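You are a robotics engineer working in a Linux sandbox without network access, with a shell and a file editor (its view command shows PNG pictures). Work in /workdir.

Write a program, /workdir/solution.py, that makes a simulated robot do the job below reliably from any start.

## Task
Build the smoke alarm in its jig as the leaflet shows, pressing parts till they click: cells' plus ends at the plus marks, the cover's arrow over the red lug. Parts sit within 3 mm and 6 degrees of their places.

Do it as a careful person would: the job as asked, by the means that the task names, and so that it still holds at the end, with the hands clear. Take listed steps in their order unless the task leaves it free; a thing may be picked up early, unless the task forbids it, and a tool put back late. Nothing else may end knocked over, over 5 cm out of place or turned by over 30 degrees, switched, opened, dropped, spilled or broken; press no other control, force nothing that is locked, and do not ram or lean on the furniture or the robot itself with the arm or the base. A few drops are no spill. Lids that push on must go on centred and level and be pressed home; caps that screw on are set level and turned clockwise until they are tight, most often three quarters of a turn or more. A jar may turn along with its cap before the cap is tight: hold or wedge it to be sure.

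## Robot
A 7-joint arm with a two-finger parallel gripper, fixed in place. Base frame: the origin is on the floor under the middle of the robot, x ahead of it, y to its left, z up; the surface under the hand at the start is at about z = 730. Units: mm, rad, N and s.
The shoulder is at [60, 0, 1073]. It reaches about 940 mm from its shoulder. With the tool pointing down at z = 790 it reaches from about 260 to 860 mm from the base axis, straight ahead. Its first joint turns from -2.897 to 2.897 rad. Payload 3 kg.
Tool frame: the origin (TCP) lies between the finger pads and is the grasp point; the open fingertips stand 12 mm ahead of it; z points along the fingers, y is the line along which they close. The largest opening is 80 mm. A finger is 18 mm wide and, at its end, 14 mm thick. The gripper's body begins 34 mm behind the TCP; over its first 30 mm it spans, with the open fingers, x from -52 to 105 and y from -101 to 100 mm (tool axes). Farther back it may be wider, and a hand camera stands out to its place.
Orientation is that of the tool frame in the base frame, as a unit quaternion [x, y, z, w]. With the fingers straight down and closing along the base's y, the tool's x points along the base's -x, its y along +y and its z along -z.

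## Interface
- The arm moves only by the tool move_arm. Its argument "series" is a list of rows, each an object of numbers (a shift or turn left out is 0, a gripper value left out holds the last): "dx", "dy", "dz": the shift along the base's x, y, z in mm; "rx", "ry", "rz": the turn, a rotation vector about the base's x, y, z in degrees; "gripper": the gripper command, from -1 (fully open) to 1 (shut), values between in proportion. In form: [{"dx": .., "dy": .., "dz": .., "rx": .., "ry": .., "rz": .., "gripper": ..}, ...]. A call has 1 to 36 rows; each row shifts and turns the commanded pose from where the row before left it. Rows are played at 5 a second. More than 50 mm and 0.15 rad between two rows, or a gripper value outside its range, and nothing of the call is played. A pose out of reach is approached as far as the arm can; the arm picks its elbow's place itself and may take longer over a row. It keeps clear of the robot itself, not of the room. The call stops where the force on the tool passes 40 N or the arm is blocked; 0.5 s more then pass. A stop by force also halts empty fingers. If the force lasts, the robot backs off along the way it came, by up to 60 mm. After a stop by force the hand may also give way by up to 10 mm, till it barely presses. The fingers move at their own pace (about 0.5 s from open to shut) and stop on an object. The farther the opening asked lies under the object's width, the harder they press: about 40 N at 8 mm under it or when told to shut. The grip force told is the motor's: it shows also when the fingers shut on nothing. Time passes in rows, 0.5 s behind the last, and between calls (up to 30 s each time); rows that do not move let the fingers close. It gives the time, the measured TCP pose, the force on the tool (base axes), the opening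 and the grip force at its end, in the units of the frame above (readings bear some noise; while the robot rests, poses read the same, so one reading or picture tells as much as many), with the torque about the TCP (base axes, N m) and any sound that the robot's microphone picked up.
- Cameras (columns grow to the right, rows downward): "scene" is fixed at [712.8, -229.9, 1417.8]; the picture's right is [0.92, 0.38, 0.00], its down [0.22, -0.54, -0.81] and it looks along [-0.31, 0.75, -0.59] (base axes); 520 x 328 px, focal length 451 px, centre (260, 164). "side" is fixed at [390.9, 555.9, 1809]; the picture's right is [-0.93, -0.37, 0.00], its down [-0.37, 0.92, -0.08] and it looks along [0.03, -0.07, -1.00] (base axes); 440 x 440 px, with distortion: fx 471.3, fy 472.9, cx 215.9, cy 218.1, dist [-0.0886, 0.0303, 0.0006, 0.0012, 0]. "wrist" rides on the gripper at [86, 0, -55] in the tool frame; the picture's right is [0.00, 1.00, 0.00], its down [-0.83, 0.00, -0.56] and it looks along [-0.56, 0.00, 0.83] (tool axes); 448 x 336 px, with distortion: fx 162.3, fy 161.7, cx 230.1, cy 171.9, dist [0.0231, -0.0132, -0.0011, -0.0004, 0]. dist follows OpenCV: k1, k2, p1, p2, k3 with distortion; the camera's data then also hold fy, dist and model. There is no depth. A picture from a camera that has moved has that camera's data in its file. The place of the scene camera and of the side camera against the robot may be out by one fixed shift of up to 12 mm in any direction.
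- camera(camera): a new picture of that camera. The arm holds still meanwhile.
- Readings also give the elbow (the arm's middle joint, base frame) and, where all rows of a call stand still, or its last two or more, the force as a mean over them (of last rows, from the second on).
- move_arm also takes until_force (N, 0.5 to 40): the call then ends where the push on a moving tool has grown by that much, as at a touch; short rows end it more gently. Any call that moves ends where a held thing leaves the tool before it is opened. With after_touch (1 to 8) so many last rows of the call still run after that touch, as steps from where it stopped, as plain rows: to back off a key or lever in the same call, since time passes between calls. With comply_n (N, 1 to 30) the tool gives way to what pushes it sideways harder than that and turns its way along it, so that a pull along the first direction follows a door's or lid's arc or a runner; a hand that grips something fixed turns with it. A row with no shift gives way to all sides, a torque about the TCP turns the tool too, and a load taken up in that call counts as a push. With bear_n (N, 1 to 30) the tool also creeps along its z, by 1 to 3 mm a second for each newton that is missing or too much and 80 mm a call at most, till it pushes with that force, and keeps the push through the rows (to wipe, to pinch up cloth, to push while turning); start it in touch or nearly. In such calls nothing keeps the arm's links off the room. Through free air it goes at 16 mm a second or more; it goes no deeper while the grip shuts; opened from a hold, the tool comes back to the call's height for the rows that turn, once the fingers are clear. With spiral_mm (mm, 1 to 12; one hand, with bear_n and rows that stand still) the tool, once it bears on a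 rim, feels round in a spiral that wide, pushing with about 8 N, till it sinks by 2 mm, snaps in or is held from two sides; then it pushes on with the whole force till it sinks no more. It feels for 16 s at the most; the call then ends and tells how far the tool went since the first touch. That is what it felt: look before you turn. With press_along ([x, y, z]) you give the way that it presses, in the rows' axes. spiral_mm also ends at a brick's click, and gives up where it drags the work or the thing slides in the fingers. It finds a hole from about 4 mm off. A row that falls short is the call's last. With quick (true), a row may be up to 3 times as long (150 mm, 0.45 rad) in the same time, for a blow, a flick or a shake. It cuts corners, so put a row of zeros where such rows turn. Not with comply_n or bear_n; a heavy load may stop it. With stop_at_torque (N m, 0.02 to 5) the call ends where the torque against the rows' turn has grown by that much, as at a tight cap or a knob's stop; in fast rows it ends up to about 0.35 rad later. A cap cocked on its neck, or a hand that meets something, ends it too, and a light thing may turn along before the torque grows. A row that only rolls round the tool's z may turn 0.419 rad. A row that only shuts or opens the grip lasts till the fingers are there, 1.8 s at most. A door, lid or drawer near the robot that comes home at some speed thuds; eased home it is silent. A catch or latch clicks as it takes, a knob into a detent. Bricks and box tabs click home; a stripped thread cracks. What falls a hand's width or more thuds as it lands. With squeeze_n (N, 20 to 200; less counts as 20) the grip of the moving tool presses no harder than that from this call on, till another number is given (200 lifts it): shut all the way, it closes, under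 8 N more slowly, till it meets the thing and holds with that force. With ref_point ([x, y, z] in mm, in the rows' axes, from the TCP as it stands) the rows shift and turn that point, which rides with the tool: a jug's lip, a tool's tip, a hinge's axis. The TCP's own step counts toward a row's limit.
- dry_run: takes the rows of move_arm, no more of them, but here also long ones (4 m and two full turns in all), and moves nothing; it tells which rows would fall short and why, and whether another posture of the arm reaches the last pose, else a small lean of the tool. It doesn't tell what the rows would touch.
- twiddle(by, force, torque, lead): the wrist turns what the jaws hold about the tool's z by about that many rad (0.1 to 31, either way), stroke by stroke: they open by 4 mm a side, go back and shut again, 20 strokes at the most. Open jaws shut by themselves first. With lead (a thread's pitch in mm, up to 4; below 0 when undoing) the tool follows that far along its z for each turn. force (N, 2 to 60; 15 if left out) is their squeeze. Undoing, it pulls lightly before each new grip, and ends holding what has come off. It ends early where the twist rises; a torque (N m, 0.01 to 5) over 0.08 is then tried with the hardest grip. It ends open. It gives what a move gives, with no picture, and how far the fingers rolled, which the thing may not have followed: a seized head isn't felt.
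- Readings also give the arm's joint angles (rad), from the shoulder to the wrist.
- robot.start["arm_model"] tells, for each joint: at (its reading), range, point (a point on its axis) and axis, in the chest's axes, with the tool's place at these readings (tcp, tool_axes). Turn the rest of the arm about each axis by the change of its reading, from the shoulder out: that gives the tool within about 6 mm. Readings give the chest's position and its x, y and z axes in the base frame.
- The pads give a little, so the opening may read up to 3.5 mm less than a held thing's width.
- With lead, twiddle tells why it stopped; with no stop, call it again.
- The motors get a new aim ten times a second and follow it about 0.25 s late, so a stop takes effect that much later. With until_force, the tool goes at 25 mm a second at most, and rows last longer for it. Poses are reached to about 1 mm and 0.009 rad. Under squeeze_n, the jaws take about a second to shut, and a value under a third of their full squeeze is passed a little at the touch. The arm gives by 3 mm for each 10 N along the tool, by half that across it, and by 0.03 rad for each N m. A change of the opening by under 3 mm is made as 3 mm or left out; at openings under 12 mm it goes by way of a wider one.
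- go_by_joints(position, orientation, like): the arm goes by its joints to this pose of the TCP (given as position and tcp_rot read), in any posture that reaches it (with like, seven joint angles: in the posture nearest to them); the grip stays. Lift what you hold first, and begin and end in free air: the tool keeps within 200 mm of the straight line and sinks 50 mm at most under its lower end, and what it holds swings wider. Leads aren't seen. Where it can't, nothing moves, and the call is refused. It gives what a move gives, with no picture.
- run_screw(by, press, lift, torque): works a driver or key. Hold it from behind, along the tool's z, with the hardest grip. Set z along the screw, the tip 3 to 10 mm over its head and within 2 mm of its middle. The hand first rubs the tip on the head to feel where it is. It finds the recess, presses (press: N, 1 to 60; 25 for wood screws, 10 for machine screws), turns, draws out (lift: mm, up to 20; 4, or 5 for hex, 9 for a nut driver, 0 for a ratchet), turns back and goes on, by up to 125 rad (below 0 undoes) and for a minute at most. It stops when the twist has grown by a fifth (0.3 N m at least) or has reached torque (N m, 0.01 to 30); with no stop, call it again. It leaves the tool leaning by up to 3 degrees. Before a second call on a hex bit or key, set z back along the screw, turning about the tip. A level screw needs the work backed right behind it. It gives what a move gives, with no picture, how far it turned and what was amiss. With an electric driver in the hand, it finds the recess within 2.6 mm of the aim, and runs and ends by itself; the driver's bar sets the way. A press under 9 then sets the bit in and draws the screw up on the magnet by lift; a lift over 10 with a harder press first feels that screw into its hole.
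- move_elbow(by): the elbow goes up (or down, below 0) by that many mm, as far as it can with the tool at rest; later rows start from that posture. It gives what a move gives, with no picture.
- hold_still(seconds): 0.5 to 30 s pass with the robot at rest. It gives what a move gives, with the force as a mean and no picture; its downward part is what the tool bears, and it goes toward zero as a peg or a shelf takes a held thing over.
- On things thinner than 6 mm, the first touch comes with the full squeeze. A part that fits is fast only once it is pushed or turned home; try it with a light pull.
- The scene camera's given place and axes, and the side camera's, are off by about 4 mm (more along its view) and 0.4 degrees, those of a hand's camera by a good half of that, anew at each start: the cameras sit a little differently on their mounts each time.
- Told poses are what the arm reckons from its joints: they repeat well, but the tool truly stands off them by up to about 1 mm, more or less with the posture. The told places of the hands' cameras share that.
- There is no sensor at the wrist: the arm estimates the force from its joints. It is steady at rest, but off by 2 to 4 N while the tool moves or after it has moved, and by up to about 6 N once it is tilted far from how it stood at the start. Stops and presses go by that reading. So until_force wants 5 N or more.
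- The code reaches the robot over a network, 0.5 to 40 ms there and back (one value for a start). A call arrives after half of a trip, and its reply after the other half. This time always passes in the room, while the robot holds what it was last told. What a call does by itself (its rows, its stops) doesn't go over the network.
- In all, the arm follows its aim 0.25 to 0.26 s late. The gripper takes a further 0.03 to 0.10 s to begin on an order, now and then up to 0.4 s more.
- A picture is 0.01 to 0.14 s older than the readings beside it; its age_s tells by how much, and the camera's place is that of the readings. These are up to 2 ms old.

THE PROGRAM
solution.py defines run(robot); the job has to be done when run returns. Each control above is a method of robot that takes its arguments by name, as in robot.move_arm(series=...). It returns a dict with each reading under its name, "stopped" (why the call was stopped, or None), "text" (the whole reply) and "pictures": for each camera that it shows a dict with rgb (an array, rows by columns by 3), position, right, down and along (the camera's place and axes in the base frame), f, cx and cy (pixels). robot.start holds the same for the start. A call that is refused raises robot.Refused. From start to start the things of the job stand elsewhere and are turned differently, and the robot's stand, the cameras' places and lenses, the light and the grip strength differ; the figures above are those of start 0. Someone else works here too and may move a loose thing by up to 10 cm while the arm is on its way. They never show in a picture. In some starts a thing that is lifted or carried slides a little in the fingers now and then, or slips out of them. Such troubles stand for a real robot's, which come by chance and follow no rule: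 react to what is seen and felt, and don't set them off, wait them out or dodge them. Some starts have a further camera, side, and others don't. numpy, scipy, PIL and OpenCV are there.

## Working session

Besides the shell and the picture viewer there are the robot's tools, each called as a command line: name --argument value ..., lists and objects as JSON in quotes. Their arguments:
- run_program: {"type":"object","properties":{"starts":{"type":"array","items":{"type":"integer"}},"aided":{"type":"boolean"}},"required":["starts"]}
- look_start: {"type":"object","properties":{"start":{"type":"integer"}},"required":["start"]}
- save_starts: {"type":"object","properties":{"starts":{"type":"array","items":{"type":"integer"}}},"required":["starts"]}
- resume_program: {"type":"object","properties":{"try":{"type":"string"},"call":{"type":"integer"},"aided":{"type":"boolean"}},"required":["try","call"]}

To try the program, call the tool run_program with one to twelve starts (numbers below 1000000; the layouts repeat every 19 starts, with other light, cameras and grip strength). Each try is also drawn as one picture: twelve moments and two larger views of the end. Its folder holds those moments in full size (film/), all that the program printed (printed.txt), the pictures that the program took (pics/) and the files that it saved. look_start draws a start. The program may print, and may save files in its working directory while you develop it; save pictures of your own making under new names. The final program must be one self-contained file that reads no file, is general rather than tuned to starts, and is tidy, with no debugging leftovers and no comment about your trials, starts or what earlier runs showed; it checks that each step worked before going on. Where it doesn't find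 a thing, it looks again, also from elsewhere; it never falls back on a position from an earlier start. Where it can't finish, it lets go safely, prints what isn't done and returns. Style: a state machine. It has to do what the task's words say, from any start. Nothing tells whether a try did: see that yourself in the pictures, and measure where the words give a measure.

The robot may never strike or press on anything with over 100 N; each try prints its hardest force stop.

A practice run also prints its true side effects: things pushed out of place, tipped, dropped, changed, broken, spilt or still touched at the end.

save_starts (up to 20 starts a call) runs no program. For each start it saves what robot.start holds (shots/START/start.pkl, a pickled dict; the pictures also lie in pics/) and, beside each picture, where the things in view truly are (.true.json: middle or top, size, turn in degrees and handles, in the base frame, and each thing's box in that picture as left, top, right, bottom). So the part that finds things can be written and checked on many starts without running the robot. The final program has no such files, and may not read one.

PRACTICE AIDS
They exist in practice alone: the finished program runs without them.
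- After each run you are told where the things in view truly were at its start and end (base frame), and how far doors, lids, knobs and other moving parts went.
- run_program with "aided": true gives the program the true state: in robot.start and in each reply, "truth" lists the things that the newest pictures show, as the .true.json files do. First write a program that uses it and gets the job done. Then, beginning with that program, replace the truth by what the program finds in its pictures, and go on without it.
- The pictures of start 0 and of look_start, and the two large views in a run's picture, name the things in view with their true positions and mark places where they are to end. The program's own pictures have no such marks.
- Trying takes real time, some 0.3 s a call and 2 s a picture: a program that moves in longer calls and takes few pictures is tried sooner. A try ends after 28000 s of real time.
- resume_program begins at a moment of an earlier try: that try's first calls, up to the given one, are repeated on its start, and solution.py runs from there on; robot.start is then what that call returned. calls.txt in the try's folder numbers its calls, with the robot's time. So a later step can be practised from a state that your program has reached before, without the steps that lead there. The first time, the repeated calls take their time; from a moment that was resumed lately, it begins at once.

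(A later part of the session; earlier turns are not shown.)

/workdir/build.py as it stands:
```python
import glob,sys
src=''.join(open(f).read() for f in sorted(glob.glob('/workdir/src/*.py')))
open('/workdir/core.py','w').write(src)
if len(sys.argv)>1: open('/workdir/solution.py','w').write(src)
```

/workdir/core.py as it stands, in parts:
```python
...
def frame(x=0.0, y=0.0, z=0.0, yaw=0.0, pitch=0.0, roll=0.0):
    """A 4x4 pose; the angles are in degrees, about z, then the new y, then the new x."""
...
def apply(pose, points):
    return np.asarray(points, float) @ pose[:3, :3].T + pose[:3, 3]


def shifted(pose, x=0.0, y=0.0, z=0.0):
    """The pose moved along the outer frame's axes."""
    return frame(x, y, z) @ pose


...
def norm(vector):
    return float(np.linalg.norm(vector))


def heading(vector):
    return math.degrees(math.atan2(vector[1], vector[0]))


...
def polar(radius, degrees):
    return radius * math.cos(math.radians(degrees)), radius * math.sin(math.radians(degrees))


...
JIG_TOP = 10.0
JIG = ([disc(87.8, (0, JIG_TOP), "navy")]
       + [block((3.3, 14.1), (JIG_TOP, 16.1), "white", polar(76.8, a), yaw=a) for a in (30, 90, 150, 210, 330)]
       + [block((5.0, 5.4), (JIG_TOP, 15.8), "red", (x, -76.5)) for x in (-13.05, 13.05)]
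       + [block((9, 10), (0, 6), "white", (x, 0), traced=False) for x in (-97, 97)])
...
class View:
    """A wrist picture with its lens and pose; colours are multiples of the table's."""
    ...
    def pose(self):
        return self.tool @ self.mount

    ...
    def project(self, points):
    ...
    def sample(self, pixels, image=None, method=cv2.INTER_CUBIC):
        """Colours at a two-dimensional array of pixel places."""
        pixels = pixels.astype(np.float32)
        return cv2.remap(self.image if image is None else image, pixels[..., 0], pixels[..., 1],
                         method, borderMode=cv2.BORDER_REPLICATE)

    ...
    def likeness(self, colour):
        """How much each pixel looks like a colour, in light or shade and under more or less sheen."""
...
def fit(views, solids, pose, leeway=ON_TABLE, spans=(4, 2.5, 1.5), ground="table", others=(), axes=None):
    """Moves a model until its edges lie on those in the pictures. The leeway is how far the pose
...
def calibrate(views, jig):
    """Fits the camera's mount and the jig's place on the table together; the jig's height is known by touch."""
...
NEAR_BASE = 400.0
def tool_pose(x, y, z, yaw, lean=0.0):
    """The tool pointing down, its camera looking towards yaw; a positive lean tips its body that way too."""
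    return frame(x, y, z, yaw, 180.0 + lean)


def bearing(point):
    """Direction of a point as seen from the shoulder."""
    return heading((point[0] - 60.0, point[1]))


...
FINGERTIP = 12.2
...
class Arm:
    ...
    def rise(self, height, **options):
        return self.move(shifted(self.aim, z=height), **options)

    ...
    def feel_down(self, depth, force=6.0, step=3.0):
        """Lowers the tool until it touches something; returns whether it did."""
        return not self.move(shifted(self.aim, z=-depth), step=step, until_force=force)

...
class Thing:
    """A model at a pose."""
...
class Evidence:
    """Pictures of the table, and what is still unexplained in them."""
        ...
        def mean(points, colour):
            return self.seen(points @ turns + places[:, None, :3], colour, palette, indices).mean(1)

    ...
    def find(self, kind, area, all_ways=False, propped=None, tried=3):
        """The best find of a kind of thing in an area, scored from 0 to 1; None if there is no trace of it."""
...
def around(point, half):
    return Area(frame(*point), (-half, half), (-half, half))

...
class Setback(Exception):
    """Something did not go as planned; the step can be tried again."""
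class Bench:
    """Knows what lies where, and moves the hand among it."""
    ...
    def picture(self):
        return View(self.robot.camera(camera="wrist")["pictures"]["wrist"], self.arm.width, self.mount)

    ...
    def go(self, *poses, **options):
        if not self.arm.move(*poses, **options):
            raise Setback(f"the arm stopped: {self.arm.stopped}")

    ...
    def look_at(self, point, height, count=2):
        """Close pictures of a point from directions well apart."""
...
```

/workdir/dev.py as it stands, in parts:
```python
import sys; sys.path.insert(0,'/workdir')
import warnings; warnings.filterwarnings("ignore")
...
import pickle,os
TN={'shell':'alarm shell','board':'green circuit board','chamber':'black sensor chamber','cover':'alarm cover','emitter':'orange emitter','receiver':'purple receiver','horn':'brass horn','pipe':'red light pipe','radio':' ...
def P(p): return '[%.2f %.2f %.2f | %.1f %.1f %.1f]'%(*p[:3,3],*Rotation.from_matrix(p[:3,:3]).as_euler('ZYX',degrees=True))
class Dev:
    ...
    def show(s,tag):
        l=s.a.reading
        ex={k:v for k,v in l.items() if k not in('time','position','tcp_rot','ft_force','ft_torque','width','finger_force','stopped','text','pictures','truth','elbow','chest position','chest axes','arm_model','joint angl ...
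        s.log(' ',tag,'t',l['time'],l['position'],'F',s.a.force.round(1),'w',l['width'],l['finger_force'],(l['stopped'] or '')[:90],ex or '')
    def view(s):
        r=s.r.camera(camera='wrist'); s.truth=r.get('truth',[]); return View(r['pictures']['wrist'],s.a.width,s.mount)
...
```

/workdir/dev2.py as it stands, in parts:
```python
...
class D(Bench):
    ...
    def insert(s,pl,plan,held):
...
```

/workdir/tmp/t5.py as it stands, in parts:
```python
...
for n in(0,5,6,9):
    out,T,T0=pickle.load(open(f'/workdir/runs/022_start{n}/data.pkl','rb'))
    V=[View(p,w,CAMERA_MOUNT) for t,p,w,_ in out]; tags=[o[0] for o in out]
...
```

```bash
cd /workdir && cat > src/j_survey.py <<'E'

# ---------------------------------------------------------------- getting to know the workplace

TABLE_ABOUT = 730.0
SCAN_HEIGHT = 1100.0
CALIBRATION_POSTS = ((70, -40, 150, 0), (0, 0, 85, -80), (0, 0, 85, 10), (0, 0, 85, 100), (0, 0, 85, 190), (-70, -40, 170, 100))
SURVEY_POSTS = ([(x, -70, 90) for x in (-250, -85, 85, 250)] + [(x, -40, 180) for x in (300, 130, -40, -210)])


def spot_jig(bench):
    """Looks round from high up, from one station after another, until the jig is seen."""
    here = bench.arm.pose[:2, 3]
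    for station in [here] + [polar(520, bearing(here) + swing) for swing in (-45, 45, -90, 0)]:
        for turn in (0, 150, -90):
            bench.go(tool_pose(*station, SCAN_HEIGHT, bearing(station) + turn), opening=80, rest=1)
            jig = Evidence([bench.picture()], TABLE_ABOUT).find("jig", around((0, 0, 0), 930))
            if jig and jig.score > 0.55:
                return jig
    raise Setback("the jig is nowhere to be seen")


def free_spot_on_jig(view, jig):
    """A place on the jig's plate with nothing lying near it."""
    def bareness(at):
        ring = [[(*np.add(at, polar(r, a)), JIG_TOP) for a in range(0, 360, 20)] for r in range(0, 31, 6)]
        return view.sample(view.project(apply(jig, ring)), view.likeness("navy")).mean() - norm(at) / 1000
    return apply(jig, (*max([(0, 0)] + [polar(35, a) for a in range(0, 360, 45)], key=bareness), JIG_TOP))


def measure_jig(bench, guess):
    """Finds the jig's exact place, its height by touch, and how the wrist camera sits."""
    arm, at = bench.arm, guess.pose[:2, 3]
    bench.go(tool_pose(*at, SCAN_HEIGHT, bearing(at)), tool_pose(*at, 1000, bearing(at)), rest=1)
    overview = bench.picture()
    seen = Evidence([overview], TABLE_ABOUT).find("jig", around((*at, 0), 120))
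    if not seen or seen.score < 0.5:
        raise Setback("the jig is not where it seemed to be")
    jig = fit([overview], JIG, seen.pose, (5, 5, 15, 0, 0, 3))[0]
    views = []
    for x, y, height, turn in CALIBRATION_POSTS:
        bench.go(tool_pose(*apply(jig, (x, y, height)), bearing(at) + turn), rest=1)
        views.append(bench.picture())
    spot = free_spot_on_jig(views[-1], jig)
    bench.go(*(tool_pose(*spot[:2], spot[2] + height, bearing(at) + 90) for height in (100, 30)), opening=0, rest=1)
    touched = arm.feel_down(40)
    table = arm.pose[2, 3] - FINGERTIP - JIG_TOP
    arm.rise(90)
    if not touched:
        raise Setback("the jig's plate was not felt")
    bench.mount, jig, score = calibrate(views, shifted(jig, z=table - jig[2, 3]))
    if score < 0.5:
        raise Setback("the jig's pictures do not agree")
    bench.things["jig"] = Thing("jig", jig)


def survey_views(bench):
    """Pictures of the whole table from two directions."""
    views = []
    for x, y, turn in SURVEY_POSTS:
        place = apply(bench.jig, (x, y, 210))
        place[:2] *= np.clip(norm(place[:2]), NEAR_BASE + 20, 780) / norm(place[:2])
        tool = tool_pose(*place, heading(bench.jig[:3, 0]) + turn)
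        bench.go(shifted(bench.arm.aim, z=max(0.0, place[2] - bench.arm.aim[2, 3])), tool, opening=80, rest=1)
        views.append(bench.picture())
    return views
E
python3 build.py && cat > solution.py <<'E'
import sys; sys.path.insert(0,'/workdir')
from dev import *
def run(robot):
    b=Bench(robot); a=b.arm; out=[]; T={}; tag=['scan']
    def pic():
        r=robot.camera(camera='wrist'); out.append((tag[0],r['pictures']['wrist'],a.width,r.get('truth',[]))); return View(r['pictures']['wrist'],a.width,b.mount)
    b.picture=pic; T1=None
    try:
        j=spot_jig(b); tag[0]='calib'; measure_jig(b,j); tag[0]='survey'; survey_views(b)
        T1=[t for o in out if o[0]=='survey' for t in o[3]]
        b.things['leaflet']=Thing('leaflet',b.jig@frame(0,125,0,0,0,62))
        seen=[]
        for t in T1:
            if t['name'] in('purple cell','green circuit board','red light pipe','blue radio module','orange emitter','insect screen') and all(norm(np.array(t['centre'])-c)>3 for c in seen):
                seen.append(np.array(t['centre'],float)); tag[0]='close '+t['name']; b.look_at(seen[-1],62)
    except Exception as e: print('ERR',repr(e))
    print(a.reading['time'],a.joints)
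    pickle.dump((out,b.mount,b.things['jig'].pose),open('data.pkl','wb'))
E
```

```text
(no output)
```

run_program --starts '[1]' --aided true

```text
start 1: the program ran to its end; ended at 85 s after 63 calls; force stops 0; side effects: none; picture: runs/023_start1/film.png
truly, at the start (base frame, mm): alarm shell middle [343.0, 582.0, 738.0], turned -132.0 degrees; green circuit board middle [272.0, 491.0, 750.0], turned -45.0 degrees; insect screen middle [525.0, 161.0, 743.0], turned -118.0 degrees; black sensor chamber middle [161.0, 485.0, 735.0], turned -134.0 degrees; orange emitter middle [387.0, 377.0, 734.0], turned -72.0 degrees; purple receiver middle [522.0, 264.0, 734.0], turned -147.0 degrees; brass horn middle [585.0, 240.0, 738.0], turned 58.0 degrees; blue radio module middle [188.0, 548.0, 736.0], turned 124.0 degrees; red light pipe middle [537.0, 489.0, 736.0], turned -9.0 degrees; grey chamber lid middle [395.0, 288.0, 736.0], turned -154.0 degrees; purple cell middle [191.0, 419.0, 741.0], turned 53.0 degrees; purple cell middle [218.0, 385.0, 741.0], turned 87.0 degrees; alarm cover middle [757.0, 254.0, 752.0], turned -43.0 degrees; teal test button middle [362.0, 452.0, 736.0], turned 18.0 degrees; yellow dust cap middle [665.0, 112.0, 744.0], turned 148.0 degrees
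truly, at the end (base frame, mm): alarm shell middle [343.0, 582.0, 738.0], turned -132.0 degrees; green circuit board middle [272.0, 491.0, 750.0], turned -45.0 degrees; insect screen middle [525.0, 161.0, 743.0], turned -118.0 degrees; black sensor chamber middle [161.0, 485.0, 735.0], turned -134.0 degrees; orange emitter middle [387.0, 377.0, 734.0], turned -72.0 degrees; purple receiver middle [522.0, 264.0, 734.0], turned -147.0 degrees; brass horn middle [585.0, 240.0, 738.0], turned 58.0 degrees; blue radio module middle [188.0, 548.0, 736.0], turned 124.0 degrees; red light pipe middle [537.0, 489.0, 736.0], turned -9.0 degrees; grey chamber lid middle [395.0, 288.0, 736.0], turned -154.0 degrees; purple cell middle [191.0, 419.0, 741.0], turned 53.0 degrees; purple cell middle [218.0, 385.0, 741.0], turned 87.0 degrees; alarm cover middle [757.0, 254.0, 752.0], turned -43.0 degrees; teal test button middle [362.0, 452.0, 736.0], turned 18.0 degrees; yellow dust cap middle [665.0, 112.0, 744.0], turned 148.0 degrees; leaflet middle [621.0, 611.0, 863.0], turned -50.0 degrees
84.6 [ 1.134  0.335  0.082  2.519 -0.105  0.291 -0.391]
```

run_program --starts '[19,21,22,23,24,25,26,27,28,29,30,31]' --aided true

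```text
start 19: the program ran to its end; ended at 81 s after 63 calls; force stops 0; side effects: none; picture: runs/024_start19/film.png
truly, at the start (base frame, mm): alarm shell middle [305.0, 734.0, 738.0], turned -50.0 degrees; green circuit board middle [236.0, 602.0, 751.0], turned -32.0 degrees; insect screen middle [418.0, 370.0, 743.0], turned -153.0 degrees; black sensor chamber middle [418.0, 656.0, 735.0], turned -132.0 degrees; orange emitter middle [549.0, 446.0, 734.0], turned -132.0 degrees; purple receiver middle [580.0, 290.0, 734.0], turned 63.0 degrees; brass horn middle [459.0, 310.0, 738.0], turned 171.0 degrees; blue radio module middle [368.0, 332.0, 736.0], turned 152.0 degrees; red light pipe middle [458.0, 421.0, 736.0], turned -145.0 degrees; grey chamber lid middle [307.0, 509.0, 736.0], turned 129.0 degrees; purple cell middle [88.0, 638.0, 737.0], turned 143.0 degrees; purple cell middle [147.0, 527.0, 737.0], turned 156.0 degrees; alarm cover middle [682.0, 364.0, 752.0], turned 59.0 degrees; teal test button middle [512.0, 407.0, 736.0], turned 26.0 degrees; yellow dust cap middle [345.0, 431.0, 744.0], turned -58.0 degrees; blue plug middle [652.0, 102.0, 737.0], turned 45.0 degrees
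truly, at the end (base frame, mm): alarm shell middle [305.0, 734.0, 738.0], turned -50.0 degrees; green circuit board middle [236.0, 602.0, 751.0], turned -32.0 degrees; insect screen middle [418.0, 370.0, 743.0], turned -153.0 degrees; black sensor chamber middle [418.0, 656.0, 735.0], turned -132.0 degrees; orange emitter middle [549.0, 446.0, 734.0], turned -132.0 degrees; purple receiver middle [580.0, 290.0, 734.0], turned 63.0 degrees; brass horn middle [459.0, 310.0, 738.0], turned 171.0 degrees; blue radio module middle [368.0, 332.0, 736.0], turned 152.0 degrees; red light pipe middle [458.0, 421.0, 736.0], turned -145.0 degrees; grey chamber lid middle [307.0, 509.0, 736.0], turned 129.0 degrees; purple cell middle [88.0, 638.0, 737.0], turned 143.0 degrees; purple cell middle [147.0, 527.0, 737.0], turned 156.0 degrees; alarm cover middle [682.0, 364.0, 752.0], turned 59.0 degrees; teal test button middle [512.0, 407.0, 736.0], turned 26.0 degrees; yellow dust cap middle [345.0, 431.0, 744.0], turned -58.0 degrees
81.2 [ 1.058  0.579  0.307  2.093 -0.344  0.513  0.478]

start 21: the program ran to its end; ended at 83 s after 63 calls; force stops 0; side effects: none; picture: runs/024_start21/film.png
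truly, at the start (base frame, mm): alarm shell middle [284.0, 741.0, 738.0], turned 54.0 degrees; green circuit board middle [192.0, 634.0, 750.0], turned -49.0 degrees; insect screen middle [522.0, 333.0, 743.0], turned 157.0 degrees; black sensor chamber middle [573.0, 463.0, 735.0], turned -144.0 degrees; orange emitter middle [332.0, 607.0, 734.0], turned -154.0 degrees; purple receiver middle [368.0, 406.0, 734.0], turned 158.0 degrees; brass horn middle [194.0, 481.0, 738.0], turned 92.0 degrees; blue radio module middle [415.0, 394.0, 736.0], turned -1.0 degrees; red light pipe middle [267.0, 578.0, 736.0], turned -133.0 degrees; grey chamber lid middle [392.0, 317.0, 736.0], turned 178.0 degrees; purple cell middle [106.0, 621.0, 740.0], turned -37.0 degrees; purple cell middle [261.0, 496.0, 737.0], turned 82.0 degrees; alarm cover middle [668.0, 380.0, 752.0], turned -40.0 degrees; teal test button middle [465.0, 370.0, 736.0], turned 77.0 degrees; yellow dust cap middle [631.0, 215.0, 744.0], turned 122.0 degrees; blue plug middle [652.0, 102.0, 737.0], turned 45.0 degrees
truly, at the end (base frame, mm): alarm shell middle [284.0, 741.0, 738.0], turned 54.0 degrees; green circuit board middle [192.0, 634.0, 750.0], turned -49.0 degrees; black sensor chamber middle [573.0, 463.0, 735.0], turned -144.0 degrees; orange emitter middle [332.0, 607.0, 734.0], turned -154.0 degrees; purple receiver middle [368.0, 406.0, 734.0], turned 158.0 degrees; brass horn middle [194.0, 481.0, 738.0], turned 92.0 degrees; blue radio module middle [415.0, 394.0, 736.0], turned -1.0 degrees; red light pipe middle [267.0, 578.0, 736.0], turned -133.0 degrees; grey chamber lid middle [392.0, 317.0, 736.0], turned 178.0 degrees; purple cell middle [106.0, 621.0, 740.0], turned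 -37.0 degrees; purple cell middle [261.0, 496.0, 737.0], turned 82.0 degrees; alarm cover middle [668.0, 380.0, 752.0], turned -40.0 degrees; teal test button middle [465.0, 370.0, 736.0], turned 77.0 degrees; yellow dust cap middle [631.0, 215.0, 744.0], turned 122.0 degrees; leaflet middle [621.0, 706.0, 863.0], turned -45.0 degrees
82.8 [ 1.005  0.564  0.15   2.087 -0.173  0.503  0.363]

start 22: the program ran to its end; ended at 83 s after 63 calls; force stops 0; side effects: none; picture: runs/024_start22/film.png
truly, at the start (base frame, mm): alarm shell middle [433.0, 691.0, 738.0], turned -47.0 degrees; green circuit board middle [346.0, 576.0, 751.0], turned 126.0 degrees; insect screen middle [555.0, 251.0, 743.0], turned -116.0 degrees; black sensor chamber middle [412.0, 499.0, 735.0], turned -96.0 degrees; orange emitter middle [611.0, 154.0, 734.0], turned -164.0 degrees; purple receiver middle [588.0, 188.0, 734.0], turned -65.0 degrees; brass horn middle [441.0, 375.0, 738.0], turned 24.0 degrees; blue radio module middle [600.0, 291.0, 736.0], turned 79.0 degrees; red light pipe middle [452.0, 300.0, 736.0], turned 66.0 degrees; grey chamber lid middle [511.0, 335.0, 736.0], turned 96.0 degrees; purple cell middle [217.0, 615.0, 737.0], turned 136.0 degrees; purple cell middle [289.0, 495.0, 740.0], turned 143.0 degrees; alarm cover middle [724.0, 378.0, 752.0], turned -70.0 degrees; teal test button middle [423.0, 434.0, 736.0], turned -137.0 degrees; yellow dust cap middle [680.0, 194.0, 744.0], turned -51.0 degrees
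truly, at the end (base frame, mm): alarm shell middle [433.0, 691.0, 738.0], turned -47.0 degrees; green circuit board middle [346.0, 576.0, 751.0], turned 126.0 degrees; insect screen middle [555.0, 251.0, 743.0], turned -116.0 degrees; black sensor chamber middle [412.0, 499.0, 735.0], turned -96.0 degrees; orange emitter middle [611.0, 154.0, 734.0], turned -164.0 degrees; purple receiver middle [588.0, 188.0, 734.0], turned -65.0 degrees; brass horn middle [441.0, 375.0, 738.0], turned 24.0 degrees; blue radio module middle [600.0, 291.0, 736.0], turned 79.0 degrees; red light pipe middle [452.0, 300.0, 736.0], turned 66.0 degrees; grey chamber lid middle [511.0, 335.0, 736.0], turned 96.0 degrees; purple cell middle [217.0, 615.0, 737.0], turned 136.0 degrees; purple cell middle [289.0, 495.0, 740.0], turned 143.0 degrees; alarm cover middle [724.0, 378.0, 752.0], turned -70.0 degrees; teal test button middle [423.0, 434.0, 736.0], turned -137.0 degrees; yellow dust cap middle [680.0, 194.0, 744.0], turned -51.0 degrees; leaflet middle [727.0, 671.0, 863.0], turned -45.0 degrees
83.0 [ 0.878  0.606  0.25   2.028 -0.276  0.545  0.188]

start 23: the program ran to its end; ended at 82 s after 63 calls; force stops 0; side effects: none; picture: runs/024_start23/film.png
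truly, at the start (base frame, mm): alarm shell middle [373.0, 741.0, 738.0], turned -38.0 degrees; green circuit board middle [195.0, 614.0, 751.0], turned -38.0 degrees; insect screen middle [368.0, 447.0, 743.0], turned 28.0 degrees; black sensor chamber middle [336.0, 599.0, 735.0], turned -89.0 degrees; orange emitter middle [460.0, 327.0, 734.0], turned 30.0 degrees; purple receiver middle [586.0, 457.0, 734.0], turned -78.0 degrees; brass horn middle [122.0, 583.0, 738.0], turned 166.0 degrees; blue radio module middle [538.0, 285.0, 736.0], turned 117.0 degrees; red light pipe middle [329.0, 526.0, 736.0], turned -152.0 degrees; grey chamber lid middle [506.0, 230.0, 736.0], turned -138.0 degrees; purple cell middle [243.0, 434.0, 737.0], turned -53.0 degrees; purple cell middle [283.0, 478.0, 737.0], turned -126.0 degrees; alarm cover middle [677.0, 340.0, 752.0], turned 43.0 degrees; teal test button middle [621.0, 196.0, 736.0], turned 158.0 degrees; yellow dust cap middle [355.0, 340.0, 744.0], turned 145.0 degrees
truly, at the end (base frame, mm): alarm shell middle [373.0, 741.0, 738.0], turned -38.0 degrees; green circuit board middle [195.0, 614.0, 751.0], turned -38.0 degrees; insect screen middle [368.0, 447.0, 743.0], turned 28.0 degrees; black sensor chamber middle [336.0, 599.0, 735.0], turned -89.0 degrees; orange emitter middle [460.0, 327.0, 734.0], turned 30.0 degrees; purple receiver middle [586.0, 457.0, 734.0], turned -78.0 degrees; brass horn middle [122.0, 583.0, 738.0], turned 166.0 degrees; blue radio module middle [538.0, 285.0, 736.0], turned 117.0 degrees; red light pipe middle [329.0, 526.0, 736.0], turned -152.0 degrees; grey chamber lid middle [506.0, 230.0, 736.0], turned -138.0 degrees; purple cell middle [243.0, 434.0, 737.0],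 turned -53.0 degrees; purple cell middle [283.0, 478.0, 737.0], turned -126.0 degrees; alarm cover middle [677.0, 340.0, 752.0], turned 43.0 degrees; teal test button middle [621.0, 196.0, 736.0], turned 158.0 degrees; yellow dust cap middle [355.0, 340.0, 744.0], turned 145.0 degrees; leaflet middle [699.0, 624.0, 863.0], turned -46.0 degrees
81.9 [ 1.339  0.553 -0.211  2.119  0.237  0.489  0.082]

start 24: the program ran to its end; ended at 86 s after 63 calls; force stops 0; side effects: none; picture: runs/024_start24/film.png
truly, at the start (base frame, mm): alarm shell middle [320.0, 691.0, 738.0], turned 26.0 degrees; green circuit board middle [467.0, 608.0, 745.0], turned -167.0 degrees; insect screen middle [483.0, 342.0, 743.0], turned 93.0 degrees; black sensor chamber middle [361.0, 377.0, 735.0], turned -24.0 degrees; orange emitter middle [307.0, 485.0, 734.0], turned -44.0 degrees; purple receiver middle [643.0, 180.0, 734.0], turned 29.0 degrees; brass horn middle [346.0, 527.0, 738.0], turned 25.0 degrees; blue radio module middle [161.0, 621.0, 736.0], turned 167.0 degrees; red light pipe middle [613.0, 238.0, 736.0], turned -90.0 degrees; grey chamber lid middle [544.0, 290.0, 736.0], turned -163.0 degrees; purple cell middle [126.0, 567.0, 737.0], turned 106.0 degrees; purple cell middle [197.0, 524.0, 743.0], turned 45.0 degrees; alarm cover middle [667.0, 359.0, 752.0], turned -128.0 degrees; teal test button middle [378.0, 300.0, 736.0], turned 109.0 degrees; yellow dust cap middle [564.0, 100.0, 744.0], turned 84.0 degrees
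truly, at the end (base frame, mm): alarm shell middle [320.0, 691.0, 738.0], turned 26.0 degrees; green circuit board middle [467.0, 608.0, 745.0], turned -167.0 degrees; insect screen middle [483.0, 342.0, 743.0], turned 93.0 degrees; black sensor chamber middle [361.0, 377.0, 735.0], turned -24.0 degrees; orange emitter middle [307.0, 485.0, 734.0], turned -44.0 degrees; purple receiver middle [643.0, 180.0, 734.0], turned 29.0 degrees; brass horn middle [346.0, 527.0, 738.0], turned 25.0 degrees; blue radio module middle [161.0, 621.0, 736.0], turned 167.0 degrees; red light pipe middle [613.0, 238.0, 736.0], turned -90.0 degrees; grey chamber lid middle [544.0, 290.0, 736.0], turned -163.0 degrees; purple cell middle [126.0, 567.0, 737.0], turned 106.0 degrees; purple cell middle [197.0, 524.0, 743.0], turned 45.0 degrees; alarm cover middle [667.0, 359.0, 752.0], turned -128.0 degrees; teal test button middle [378.0, 300.0, 736.0], turned 109.0 degrees; yellow dust cap middle [564.0, 100.0, 744.0], turned 84.0 degrees; leaflet middle [657.0, 671.0, 863.0], turned -45.0 degrees
85.6 [ 1.314  0.567 -0.017  2.075  0.023  0.492  0.223]

start 25: the program ran to its end; ended at 85 s after 63 calls; force stops 0; side effects: none; picture: runs/024_start25/film.png
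truly, at the start (base frame, mm): alarm shell middle [590.0, 278.0, 738.0], turned -85.0 degrees; green circuit board middle [446.0, 120.0, 739.0], turned 12.0 degrees; insect screen middle [646.0, 130.0, 743.0], turned -18.0 degrees; black sensor chamber middle [399.0, 199.0, 735.0], turned 178.0 degrees; orange emitter middle [434.0, 20.0, 734.0], turned 110.0 degrees; purple receiver middle [356.0, -153.0, 734.0], turned -97.0 degrees; brass horn middle [343.0, 122.0, 738.0], turned -16.0 degrees; blue radio module middle [655.0, -54.0, 736.0], turned 13.0 degrees; red light pipe middle [463.0, -91.0, 736.0], turned -108.0 degrees; grey chamber lid middle [373.0, -22.0, 736.0], turned 65.0 degrees; purple cell middle [371.0, 336.0, 737.0], turned 80.0 degrees; purple cell middle [445.0, 250.0, 740.0], turned -89.0 degrees; alarm cover middle [539.0, -233.0, 752.0], turned 33.0 degrees; teal test button middle [504.0, -105.0, 736.0], turned -160.0 degrees; yellow dust cap middle [376.0, -330.0, 744.0], turned -172.0 degrees; leaflet middle [789.0, 10.0, 863.0], turned -90.0 degrees
truly, at the end (base frame, mm): alarm shell middle [590.0, 278.0, 738.0], turned -85.0 degrees; green circuit board middle [446.0, 120.0, 739.0], turned 12.0 degrees; insect screen middle [646.0, 130.0, 743.0], turned -18.0 degrees; black sensor chamber middle [399.0, 199.0, 735.0], turned 178.0 degrees; orange emitter middle [434.0, 20.0, 734.0], turned 110.0 degrees; purple receiver middle [356.0, -153.0, 734.0], turned -97.0 degrees; brass horn middle [343.0, 122.0, 738.0], turned -16.0 degrees; blue radio module middle [655.0, -54.0, 736.0], turned 13.0 degrees; red light pipe middle [463.0, -91.0, 736.0], turned -108.0 degrees; grey chamber lid middle [373.0, -22.0, 736.0], turned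 65.0 degrees; purple cell middle [371.0, 336.0, 737.0], turned 80.0 degrees; purple cell middle [445.0, 250.0, 740.0], turned -89.0 degrees; alarm cover middle [539.0, -233.0, 752.0], turned 33.0 degrees; teal test button middle [504.0, -105.0, 736.0], turned -160.0 degrees; yellow dust cap middle [376.0, -330.0, 744.0], turned -172.0 degrees; leaflet middle [789.0, 10.0, 863.0], turned -90.0 degrees
85.2 [ 0.152  0.429  0.435  2.409 -0.506  0.382 -0.597]

start 26: the program ran to its end; ended at 87 s after 63 calls; force stops 0; side effects: none; picture: runs/024_start26/film.png
truly, at the start (base frame, mm): alarm shell middle [375.0, 735.0, 738.0], turned -45.0 degrees; green circuit board middle [387.0, 530.0, 739.0], turned -66.0 degrees; insect screen middle [617.0, 181.0, 743.0], turned 64.0 degrees; black sensor chamber middle [403.0, 380.0, 735.0], turned -135.0 degrees; orange emitter middle [466.0, 641.0, 734.0], turned 175.0 degrees; purple receiver middle [521.0, 351.0, 734.0], turned -64.0 degrees; brass horn middle [202.0, 623.0, 739.0], turned -145.0 degrees; blue radio module middle [491.0, 685.0, 736.0], turned -96.0 degrees; red light pipe middle [321.0, 644.0, 736.0], turned -103.0 degrees; grey chamber lid middle [649.0, 526.0, 736.0], turned -72.0 degrees; purple cell middle [275.0, 589.0, 737.0], turned 138.0 degrees; purple cell middle [263.0, 504.0, 737.0], turned -63.0 degrees; alarm cover middle [675.0, 356.0, 752.0], turned -54.0 degrees; teal test button middle [552.0, 253.0, 736.0], turned -122.0 degrees; yellow dust cap middle [798.0, 230.0, 744.0], turned -70.0 degrees; blue plug middle [723.0, 102.0, 737.0], turned 45.0 degrees
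truly, at the end (base frame, mm): alarm shell middle [375.0, 735.0, 738.0], turned -45.0 degrees; green circuit board middle [387.0, 530.0, 739.0], turned -66.0 degrees; insect screen middle [617.0, 181.0, 743.0], turned 64.0 degrees; black sensor chamber middle [403.0, 380.0, 735.0], turned -135.0 degrees; orange emitter middle [466.0, 641.0, 734.0], turned 175.0 degrees; purple receiver middle [521.0, 351.0, 734.0], turned -64.0 degrees; brass horn middle [202.0, 623.0, 739.0], turned -145.0 degrees; blue radio module middle [491.0, 685.0, 736.0], turned -96.0 degrees; red light pipe middle [321.0, 644.0, 736.0], turned -103.0 degrees; grey chamber lid middle [649.0, 526.0, 736.0], turned -72.0 degrees; purple cell middle [275.0, 589.0, 737.0], turned 138.0 degrees; purple cell middle [263.0, 504.0, 737.0], turned -63.0 degrees; alarm cover middle [675.0, 356.0, 752.0], turned -54.0 degrees; teal test button middle [552.0, 253.0, 736.0], turned -122.0 degrees; yellow dust cap middle [798.0, 230.0, 744.0], turned -70.0 degrees; leaflet middle [671.0, 714.0, 863.0], turned -45.0 degrees
86.9 [ 1.342  0.564 -0.197  2.096  0.223  0.499  0.578]

start 27: the program ran to its end; ended at 79 s after 63 calls; force stops 0; side effects: none; picture: runs/024_start27/film.png
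truly, at the start (base frame, mm): alarm shell middle [341.0, 554.0, 738.0], turned -47.0 degrees; green circuit board middle [309.0, 324.0, 745.0], turned -13.0 degrees; insect screen middle [448.0, 58.0, 743.0], turned 78.0 degrees; black sensor chamber middle [343.0, 363.0, 735.0], turned -93.0 degrees; orange emitter middle [372.0, 262.0, 734.0], turned -46.0 degrees; purple receiver middle [464.0, 184.0, 734.0], turned -59.0 degrees; brass horn middle [512.0, 165.0, 738.0], turned 16.0 degrees; blue radio module middle [406.0, 217.0, 736.0], turned -92.0 degrees; red light pipe middle [429.0, 492.0, 736.0], turned -22.0 degrees; grey chamber lid middle [548.0, 91.0, 736.0], turned 10.0 degrees; purple cell middle [167.0, 524.0, 737.0], turned 2.0 degrees; purple cell middle [275.0, 500.0, 737.0], turned 98.0 degrees; alarm cover middle [689.0, 216.0, 752.0], turned -45.0 degrees; teal test button middle [450.0, 242.0, 736.0], turned -180.0 degrees; yellow dust cap middle [661.0, 36.0, 744.0], turned -81.0 degrees; blue plug middle [687.0, -75.0, 737.0], turned 45.0 degrees
truly, at the end (base frame, mm): alarm shell middle [341.0, 554.0, 738.0], turned -47.0 degrees; green circuit board middle [309.0, 324.0, 745.0], turned -13.0 degrees; insect screen middle [448.0, 58.0, 743.0], turned 78.0 degrees; black sensor chamber middle [343.0, 363.0, 735.0], turned -93.0 degrees; orange emitter middle [372.0, 262.0, 734.0], turned -46.0 degrees; purple receiver middle [464.0, 184.0, 734.0], turned -59.0 degrees; brass horn middle [512.0, 165.0, 738.0], turned 16.0 degrees; blue radio module middle [406.0, 217.0, 736.0], turned -92.0 degrees; red light pipe middle [429.0, 492.0, 736.0], turned -22.0 degrees; grey chamber lid middle [548.0, 91.0, 736.0], turned 10.0 degrees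; purple cell middle [167.0, 524.0, 737.0], turned 2.0 degrees; purple cell middle [275.0, 500.0, 737.0], turned 98.0 degrees; alarm cover middle [689.0, 216.0, 752.0], turned -45.0 degrees; teal test button middle [450.0, 242.0, 736.0], turned -180.0 degrees; yellow dust cap middle [661.0, 36.0, 744.0], turned -81.0 degrees; leaflet middle [640.0, 536.0, 863.0], turned -47.0 degrees
79.2 [ 0.967  0.592  0.192  2.039 -0.211  0.534  0.145]

start 28: the program ran to its end; ended at 87 s after 63 calls; force stops 0; side effects: none; picture: runs/024_start28/film.png
truly, at the start (base frame, mm): alarm shell middle [178.0, 675.0, 738.0], turned 119.0 degrees; green circuit board middle [26.0, 581.0, 739.0], turned -130.0 degrees; insect screen middle [492.0, 135.0, 743.0], turned -149.0 degrees; black sensor chamber middle [225.0, 464.0, 735.0], turned 59.0 degrees; orange emitter middle [239.0, 524.0, 734.0], turned 89.0 degrees; purple receiver middle [259.0, 408.0, 734.0], turned 53.0 degrees; brass horn middle [364.0, 263.0, 738.0], turned -167.0 degrees; blue radio module middle [332.0, 606.0, 736.0], turned -134.0 degrees; red light pipe middle [386.0, 315.0, 736.0], turned 40.0 degrees; grey chamber lid middle [629.0, 205.0, 736.0], turned -111.0 degrees; purple cell middle [57.0, 523.0, 743.0], turned 45.0 degrees; purple cell middle [280.0, 583.0, 737.0], turned -96.0 degrees; alarm cover middle [539.0, 302.0, 752.0], turned 135.0 degrees; teal test button middle [243.0, 362.0, 736.0], turned -104.0 degrees; yellow dust cap middle [407.0, 169.0, 744.0], turned -43.0 degrees; blue plug middle [581.0, 31.0, 737.0], turned 45.0 degrees
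truly, at the end (base frame, mm): alarm shell middle [178.0, 675.0, 738.0], turned 119.0 degrees; green circuit board middle [26.0, 581.0, 739.0], turned -130.0 degrees; insect screen middle [492.0, 135.0, 743.0], turned -149.0 degrees; black sensor chamber middle [225.0, 464.0, 735.0], turned 59.0 degrees; orange emitter middle [239.0, 524.0, 734.0], turned 89.0 degrees; purple receiver middle [259.0, 408.0, 734.0], turned 53.0 degrees; brass horn middle [364.0, 263.0, 738.0], turned -167.0 degrees; blue radio module middle [332.0, 606.0, 736.0], turned -134.0 degrees; red light pipe middle [386.0, 315.0, 736.0], turned 40.0 degrees; grey chamber lid middle [629.0, 205.0, 736.0], turned -111.0 degrees; purple cell middle [57.0, 523.0, 743.0], turned 45.0 degrees; purple cell middle [280.0, 583.0, 737.0], turned -96.0 degrees; alarm cover middle [539.0, 302.0, 752.0], turned 135.0 degrees; teal test button middle [243.0, 362.0, 736.0], turned -104.0 degrees; yellow dust cap middle [407.0, 169.0, 744.0], turned -43.0 degrees; leaflet middle [528.0, 625.0, 863.0], turned -47.0 degrees
87.2 [ 1.011  0.766  0.199  1.712 -0.215  0.684  0.374]

start 29: the program ran to its end; ended at 82 s after 63 calls; force stops 0; side effects: none; picture: runs/024_start29/film.png
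truly, at the start (base frame, mm): alarm shell middle [315.0, 628.0, 738.0], turned -132.0 degrees; green circuit board middle [202.0, 562.0, 750.0], turned -45.0 degrees; insect screen middle [428.0, 314.0, 743.0], turned -137.0 degrees; black sensor chamber middle [69.0, 564.0, 735.0], turned 71.0 degrees; orange emitter middle [454.0, 224.0, 734.0], turned -3.0 degrees; purple receiver middle [332.0, 354.0, 734.0], turned 161.0 degrees; brass horn middle [124.0, 614.0, 738.0], turned -94.0 degrees; blue radio module middle [277.0, 377.0, 736.0], turned 93.0 degrees; red light pipe middle [191.0, 470.0, 736.0], turned 104.0 degrees; grey chamber lid middle [371.0, 268.0, 736.0], turned 74.0 degrees; purple cell middle [138.0, 528.0, 745.0], turned 12.0 degrees; purple cell middle [271.0, 445.0, 737.0], turned -106.0 degrees; alarm cover middle [594.0, 320.0, 752.0], turned -47.0 degrees; teal test button middle [494.0, 139.0, 736.0], turned -102.0 degrees; yellow dust cap middle [588.0, 108.0, 744.0], turned -83.0 degrees
truly, at the end (base frame, mm): alarm shell middle [315.0, 628.0, 738.0], turned -132.0 degrees; green circuit board middle [202.0, 562.0, 750.0], turned -45.0 degrees; insect screen middle [428.0, 314.0, 743.0], turned -137.0 degrees; black sensor chamber middle [69.0, 564.0, 735.0], turned 71.0 degrees; orange emitter middle [454.0, 224.0, 734.0], turned -3.0 degrees; purple receiver middle [332.0, 354.0, 734.0], turned 161.0 degrees; brass horn middle [124.0, 614.0, 738.0], turned -94.0 degrees; blue radio module middle [277.0, 377.0, 736.0], turned 93.0 degrees; red light pipe middle [191.0, 470.0, 736.0], turned 104.0 degrees; grey chamber lid middle [371.0, 268.0, 736.0], turned 74.0 degrees; purple cell middle [138.0, 528.0, 745.0], turned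 12.0 degrees; purple cell middle [271.0, 445.0, 737.0], turned -106.0 degrees; alarm cover middle [594.0, 320.0, 752.0], turned -47.0 degrees; teal test button middle [494.0, 139.0, 736.0], turned -102.0 degrees; yellow dust cap middle [588.0, 108.0, 744.0], turned -83.0 degrees; leaflet middle [629.0, 624.0, 863.0], turned -47.0 degrees
81.8 [ 0.88   0.487  0.202  2.244 -0.234  0.429  0.405]

start 30: the program ran to its end; ended at 82 s after 63 calls; force stops 0; side effects: none; picture: runs/024_start30/film.png
truly, at the start (base frame, mm): alarm shell middle [310.0, 713.0, 738.0], turned -42.0 degrees; green circuit board middle [226.0, 513.0, 747.0], turned 50.0 degrees; insect screen middle [639.0, 182.0, 743.0], turned -163.0 degrees; black sensor chamber middle [181.0, 654.0, 735.0], turned -41.0 degrees; orange emitter middle [617.0, 296.0, 734.0], turned -108.0 degrees; purple receiver middle [532.0, 600.0, 734.0], turned 160.0 degrees; brass horn middle [395.0, 620.0, 738.0], turned -159.0 degrees; blue radio module middle [321.0, 484.0, 736.0], turned 58.0 degrees; red light pipe middle [292.0, 437.0, 736.0], turned 101.0 degrees; grey chamber lid middle [503.0, 324.0, 736.0], turned 62.0 degrees; purple cell middle [137.0, 609.0, 737.0], turned 18.0 degrees; purple cell middle [168.0, 562.0, 744.0], turned -130.0 degrees; alarm cover middle [710.0, 351.0, 752.0], turned -43.0 degrees; teal test button middle [424.0, 295.0, 736.0], turned 107.0 degrees; yellow dust cap middle [625.0, 458.0, 744.0], turned 170.0 degrees
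truly, at the end (base frame, mm): alarm shell middle [310.0, 713.0, 738.0], turned -42.0 degrees; green circuit board middle [226.0, 513.0, 747.0], turned 50.0 degrees; insect screen middle [639.0, 182.0, 743.0], turned -163.0 degrees; black sensor chamber middle [181.0, 654.0, 735.0], turned -41.0 degrees; orange emitter middle [617.0, 296.0, 734.0], turned -108.0 degrees; purple receiver middle [532.0, 600.0, 734.0], turned 160.0 degrees; brass horn middle [395.0, 620.0, 738.0], turned -159.0 degrees; blue radio module middle [321.0, 484.0, 736.0], turned 58.0 degrees; red light pipe middle [292.0, 437.0, 736.0], turned 101.0 degrees; grey chamber lid middle [503.0, 324.0, 736.0], turned 62.0 degrees; purple cell middle [137.0, 609.0, 737.0], turned 18.0 degrees; purple cell middle [168.0, 562.0, 744.0], turned -130.0 degrees; alarm cover middle [710.0, 351.0, 752.0], turned -43.0 degrees; teal test button middle [424.0, 295.0, 736.0], turned 107.0 degrees; yellow dust cap middle [625.0, 458.0, 744.0], turned 170.0 degrees
82.1 [ 1.316  0.634  0.047  1.939 -0.049  0.576  0.278]

start 31: the program ran to its end; ended at 82 s after 63 calls; force stops 0; side effects: none; picture: runs/024_start31/film.png
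truly, at the start (base frame, mm): alarm shell middle [265.0, 719.0, 738.0], turned -42.0 degrees; green circuit board middle [218.0, 563.0, 748.0], turned 151.0 degrees; insect screen middle [411.0, 232.0, 743.0], turned 25.0 degrees; black sensor chamber middle [313.0, 423.0, 735.0], turned 1.0 degrees; orange emitter middle [561.0, 510.0, 734.0], turned 68.0 degrees; purple receiver middle [350.0, 373.0, 734.0], turned -135.0 degrees; brass horn middle [205.0, 411.0, 738.0], turned -60.0 degrees; blue radio module middle [343.0, 320.0, 736.0], turned 140.0 degrees; red light pipe middle [253.0, 349.0, 736.0], turned -36.0 degrees; grey chamber lid middle [402.0, 342.0, 736.0], turned -103.0 degrees; purple cell middle [87.0, 612.0, 737.0], turned -39.0 degrees; purple cell middle [137.0, 483.0, 737.0], turned 70.0 degrees; alarm cover middle [595.0, 377.0, 752.0], turned 135.0 degrees; teal test button middle [259.0, 456.0, 736.0], turned -58.0 degrees; yellow dust cap middle [525.0, 199.0, 744.0], turned -94.0 degrees; blue plug middle [617.0, 66.0, 737.0], turned 45.0 degrees
truly, at the end (base frame, mm): alarm shell middle [265.0, 719.0, 738.0], turned -42.0 degrees; green circuit board middle [218.0, 563.0, 748.0], turned 151.0 degrees; insect screen middle [411.0, 232.0, 743.0], turned 25.0 degrees; black sensor chamber middle [313.0, 423.0, 735.0], turned 1.0 degrees; orange emitter middle [561.0, 510.0, 734.0], turned 68.0 degrees; purple receiver middle [350.0, 373.0, 734.0], turned -135.0 degrees; brass horn middle [205.0, 411.0, 738.0], turned -60.0 degrees; blue radio module middle [286.0, 335.0, 736.0], turned 151.0 degrees; red light pipe middle [253.0, 349.0, 736.0], turned -36.0 degrees; grey chamber lid middle [402.0, 342.0, 736.0], turned -103.0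 degrees; purple cell middle [87.0, 612.0, 737.0], turned -39.0 degrees; purple cell middle [137.0, 483.0, 737.0], turned 70.0 degrees; alarm cover middle [595.0, 377.0, 752.0], turned 135.0 degrees; teal test button middle [259.0, 456.0, 736.0], turned -58.0 degrees; yellow dust cap middle [525.0, 199.0, 744.0], turned -94.0 degrees; leaflet middle [586.0, 671.0, 863.0], turned -45.0 degrees
81.8 [ 1.096  0.476  0.246  2.272 -0.271  0.417  0.675]
```

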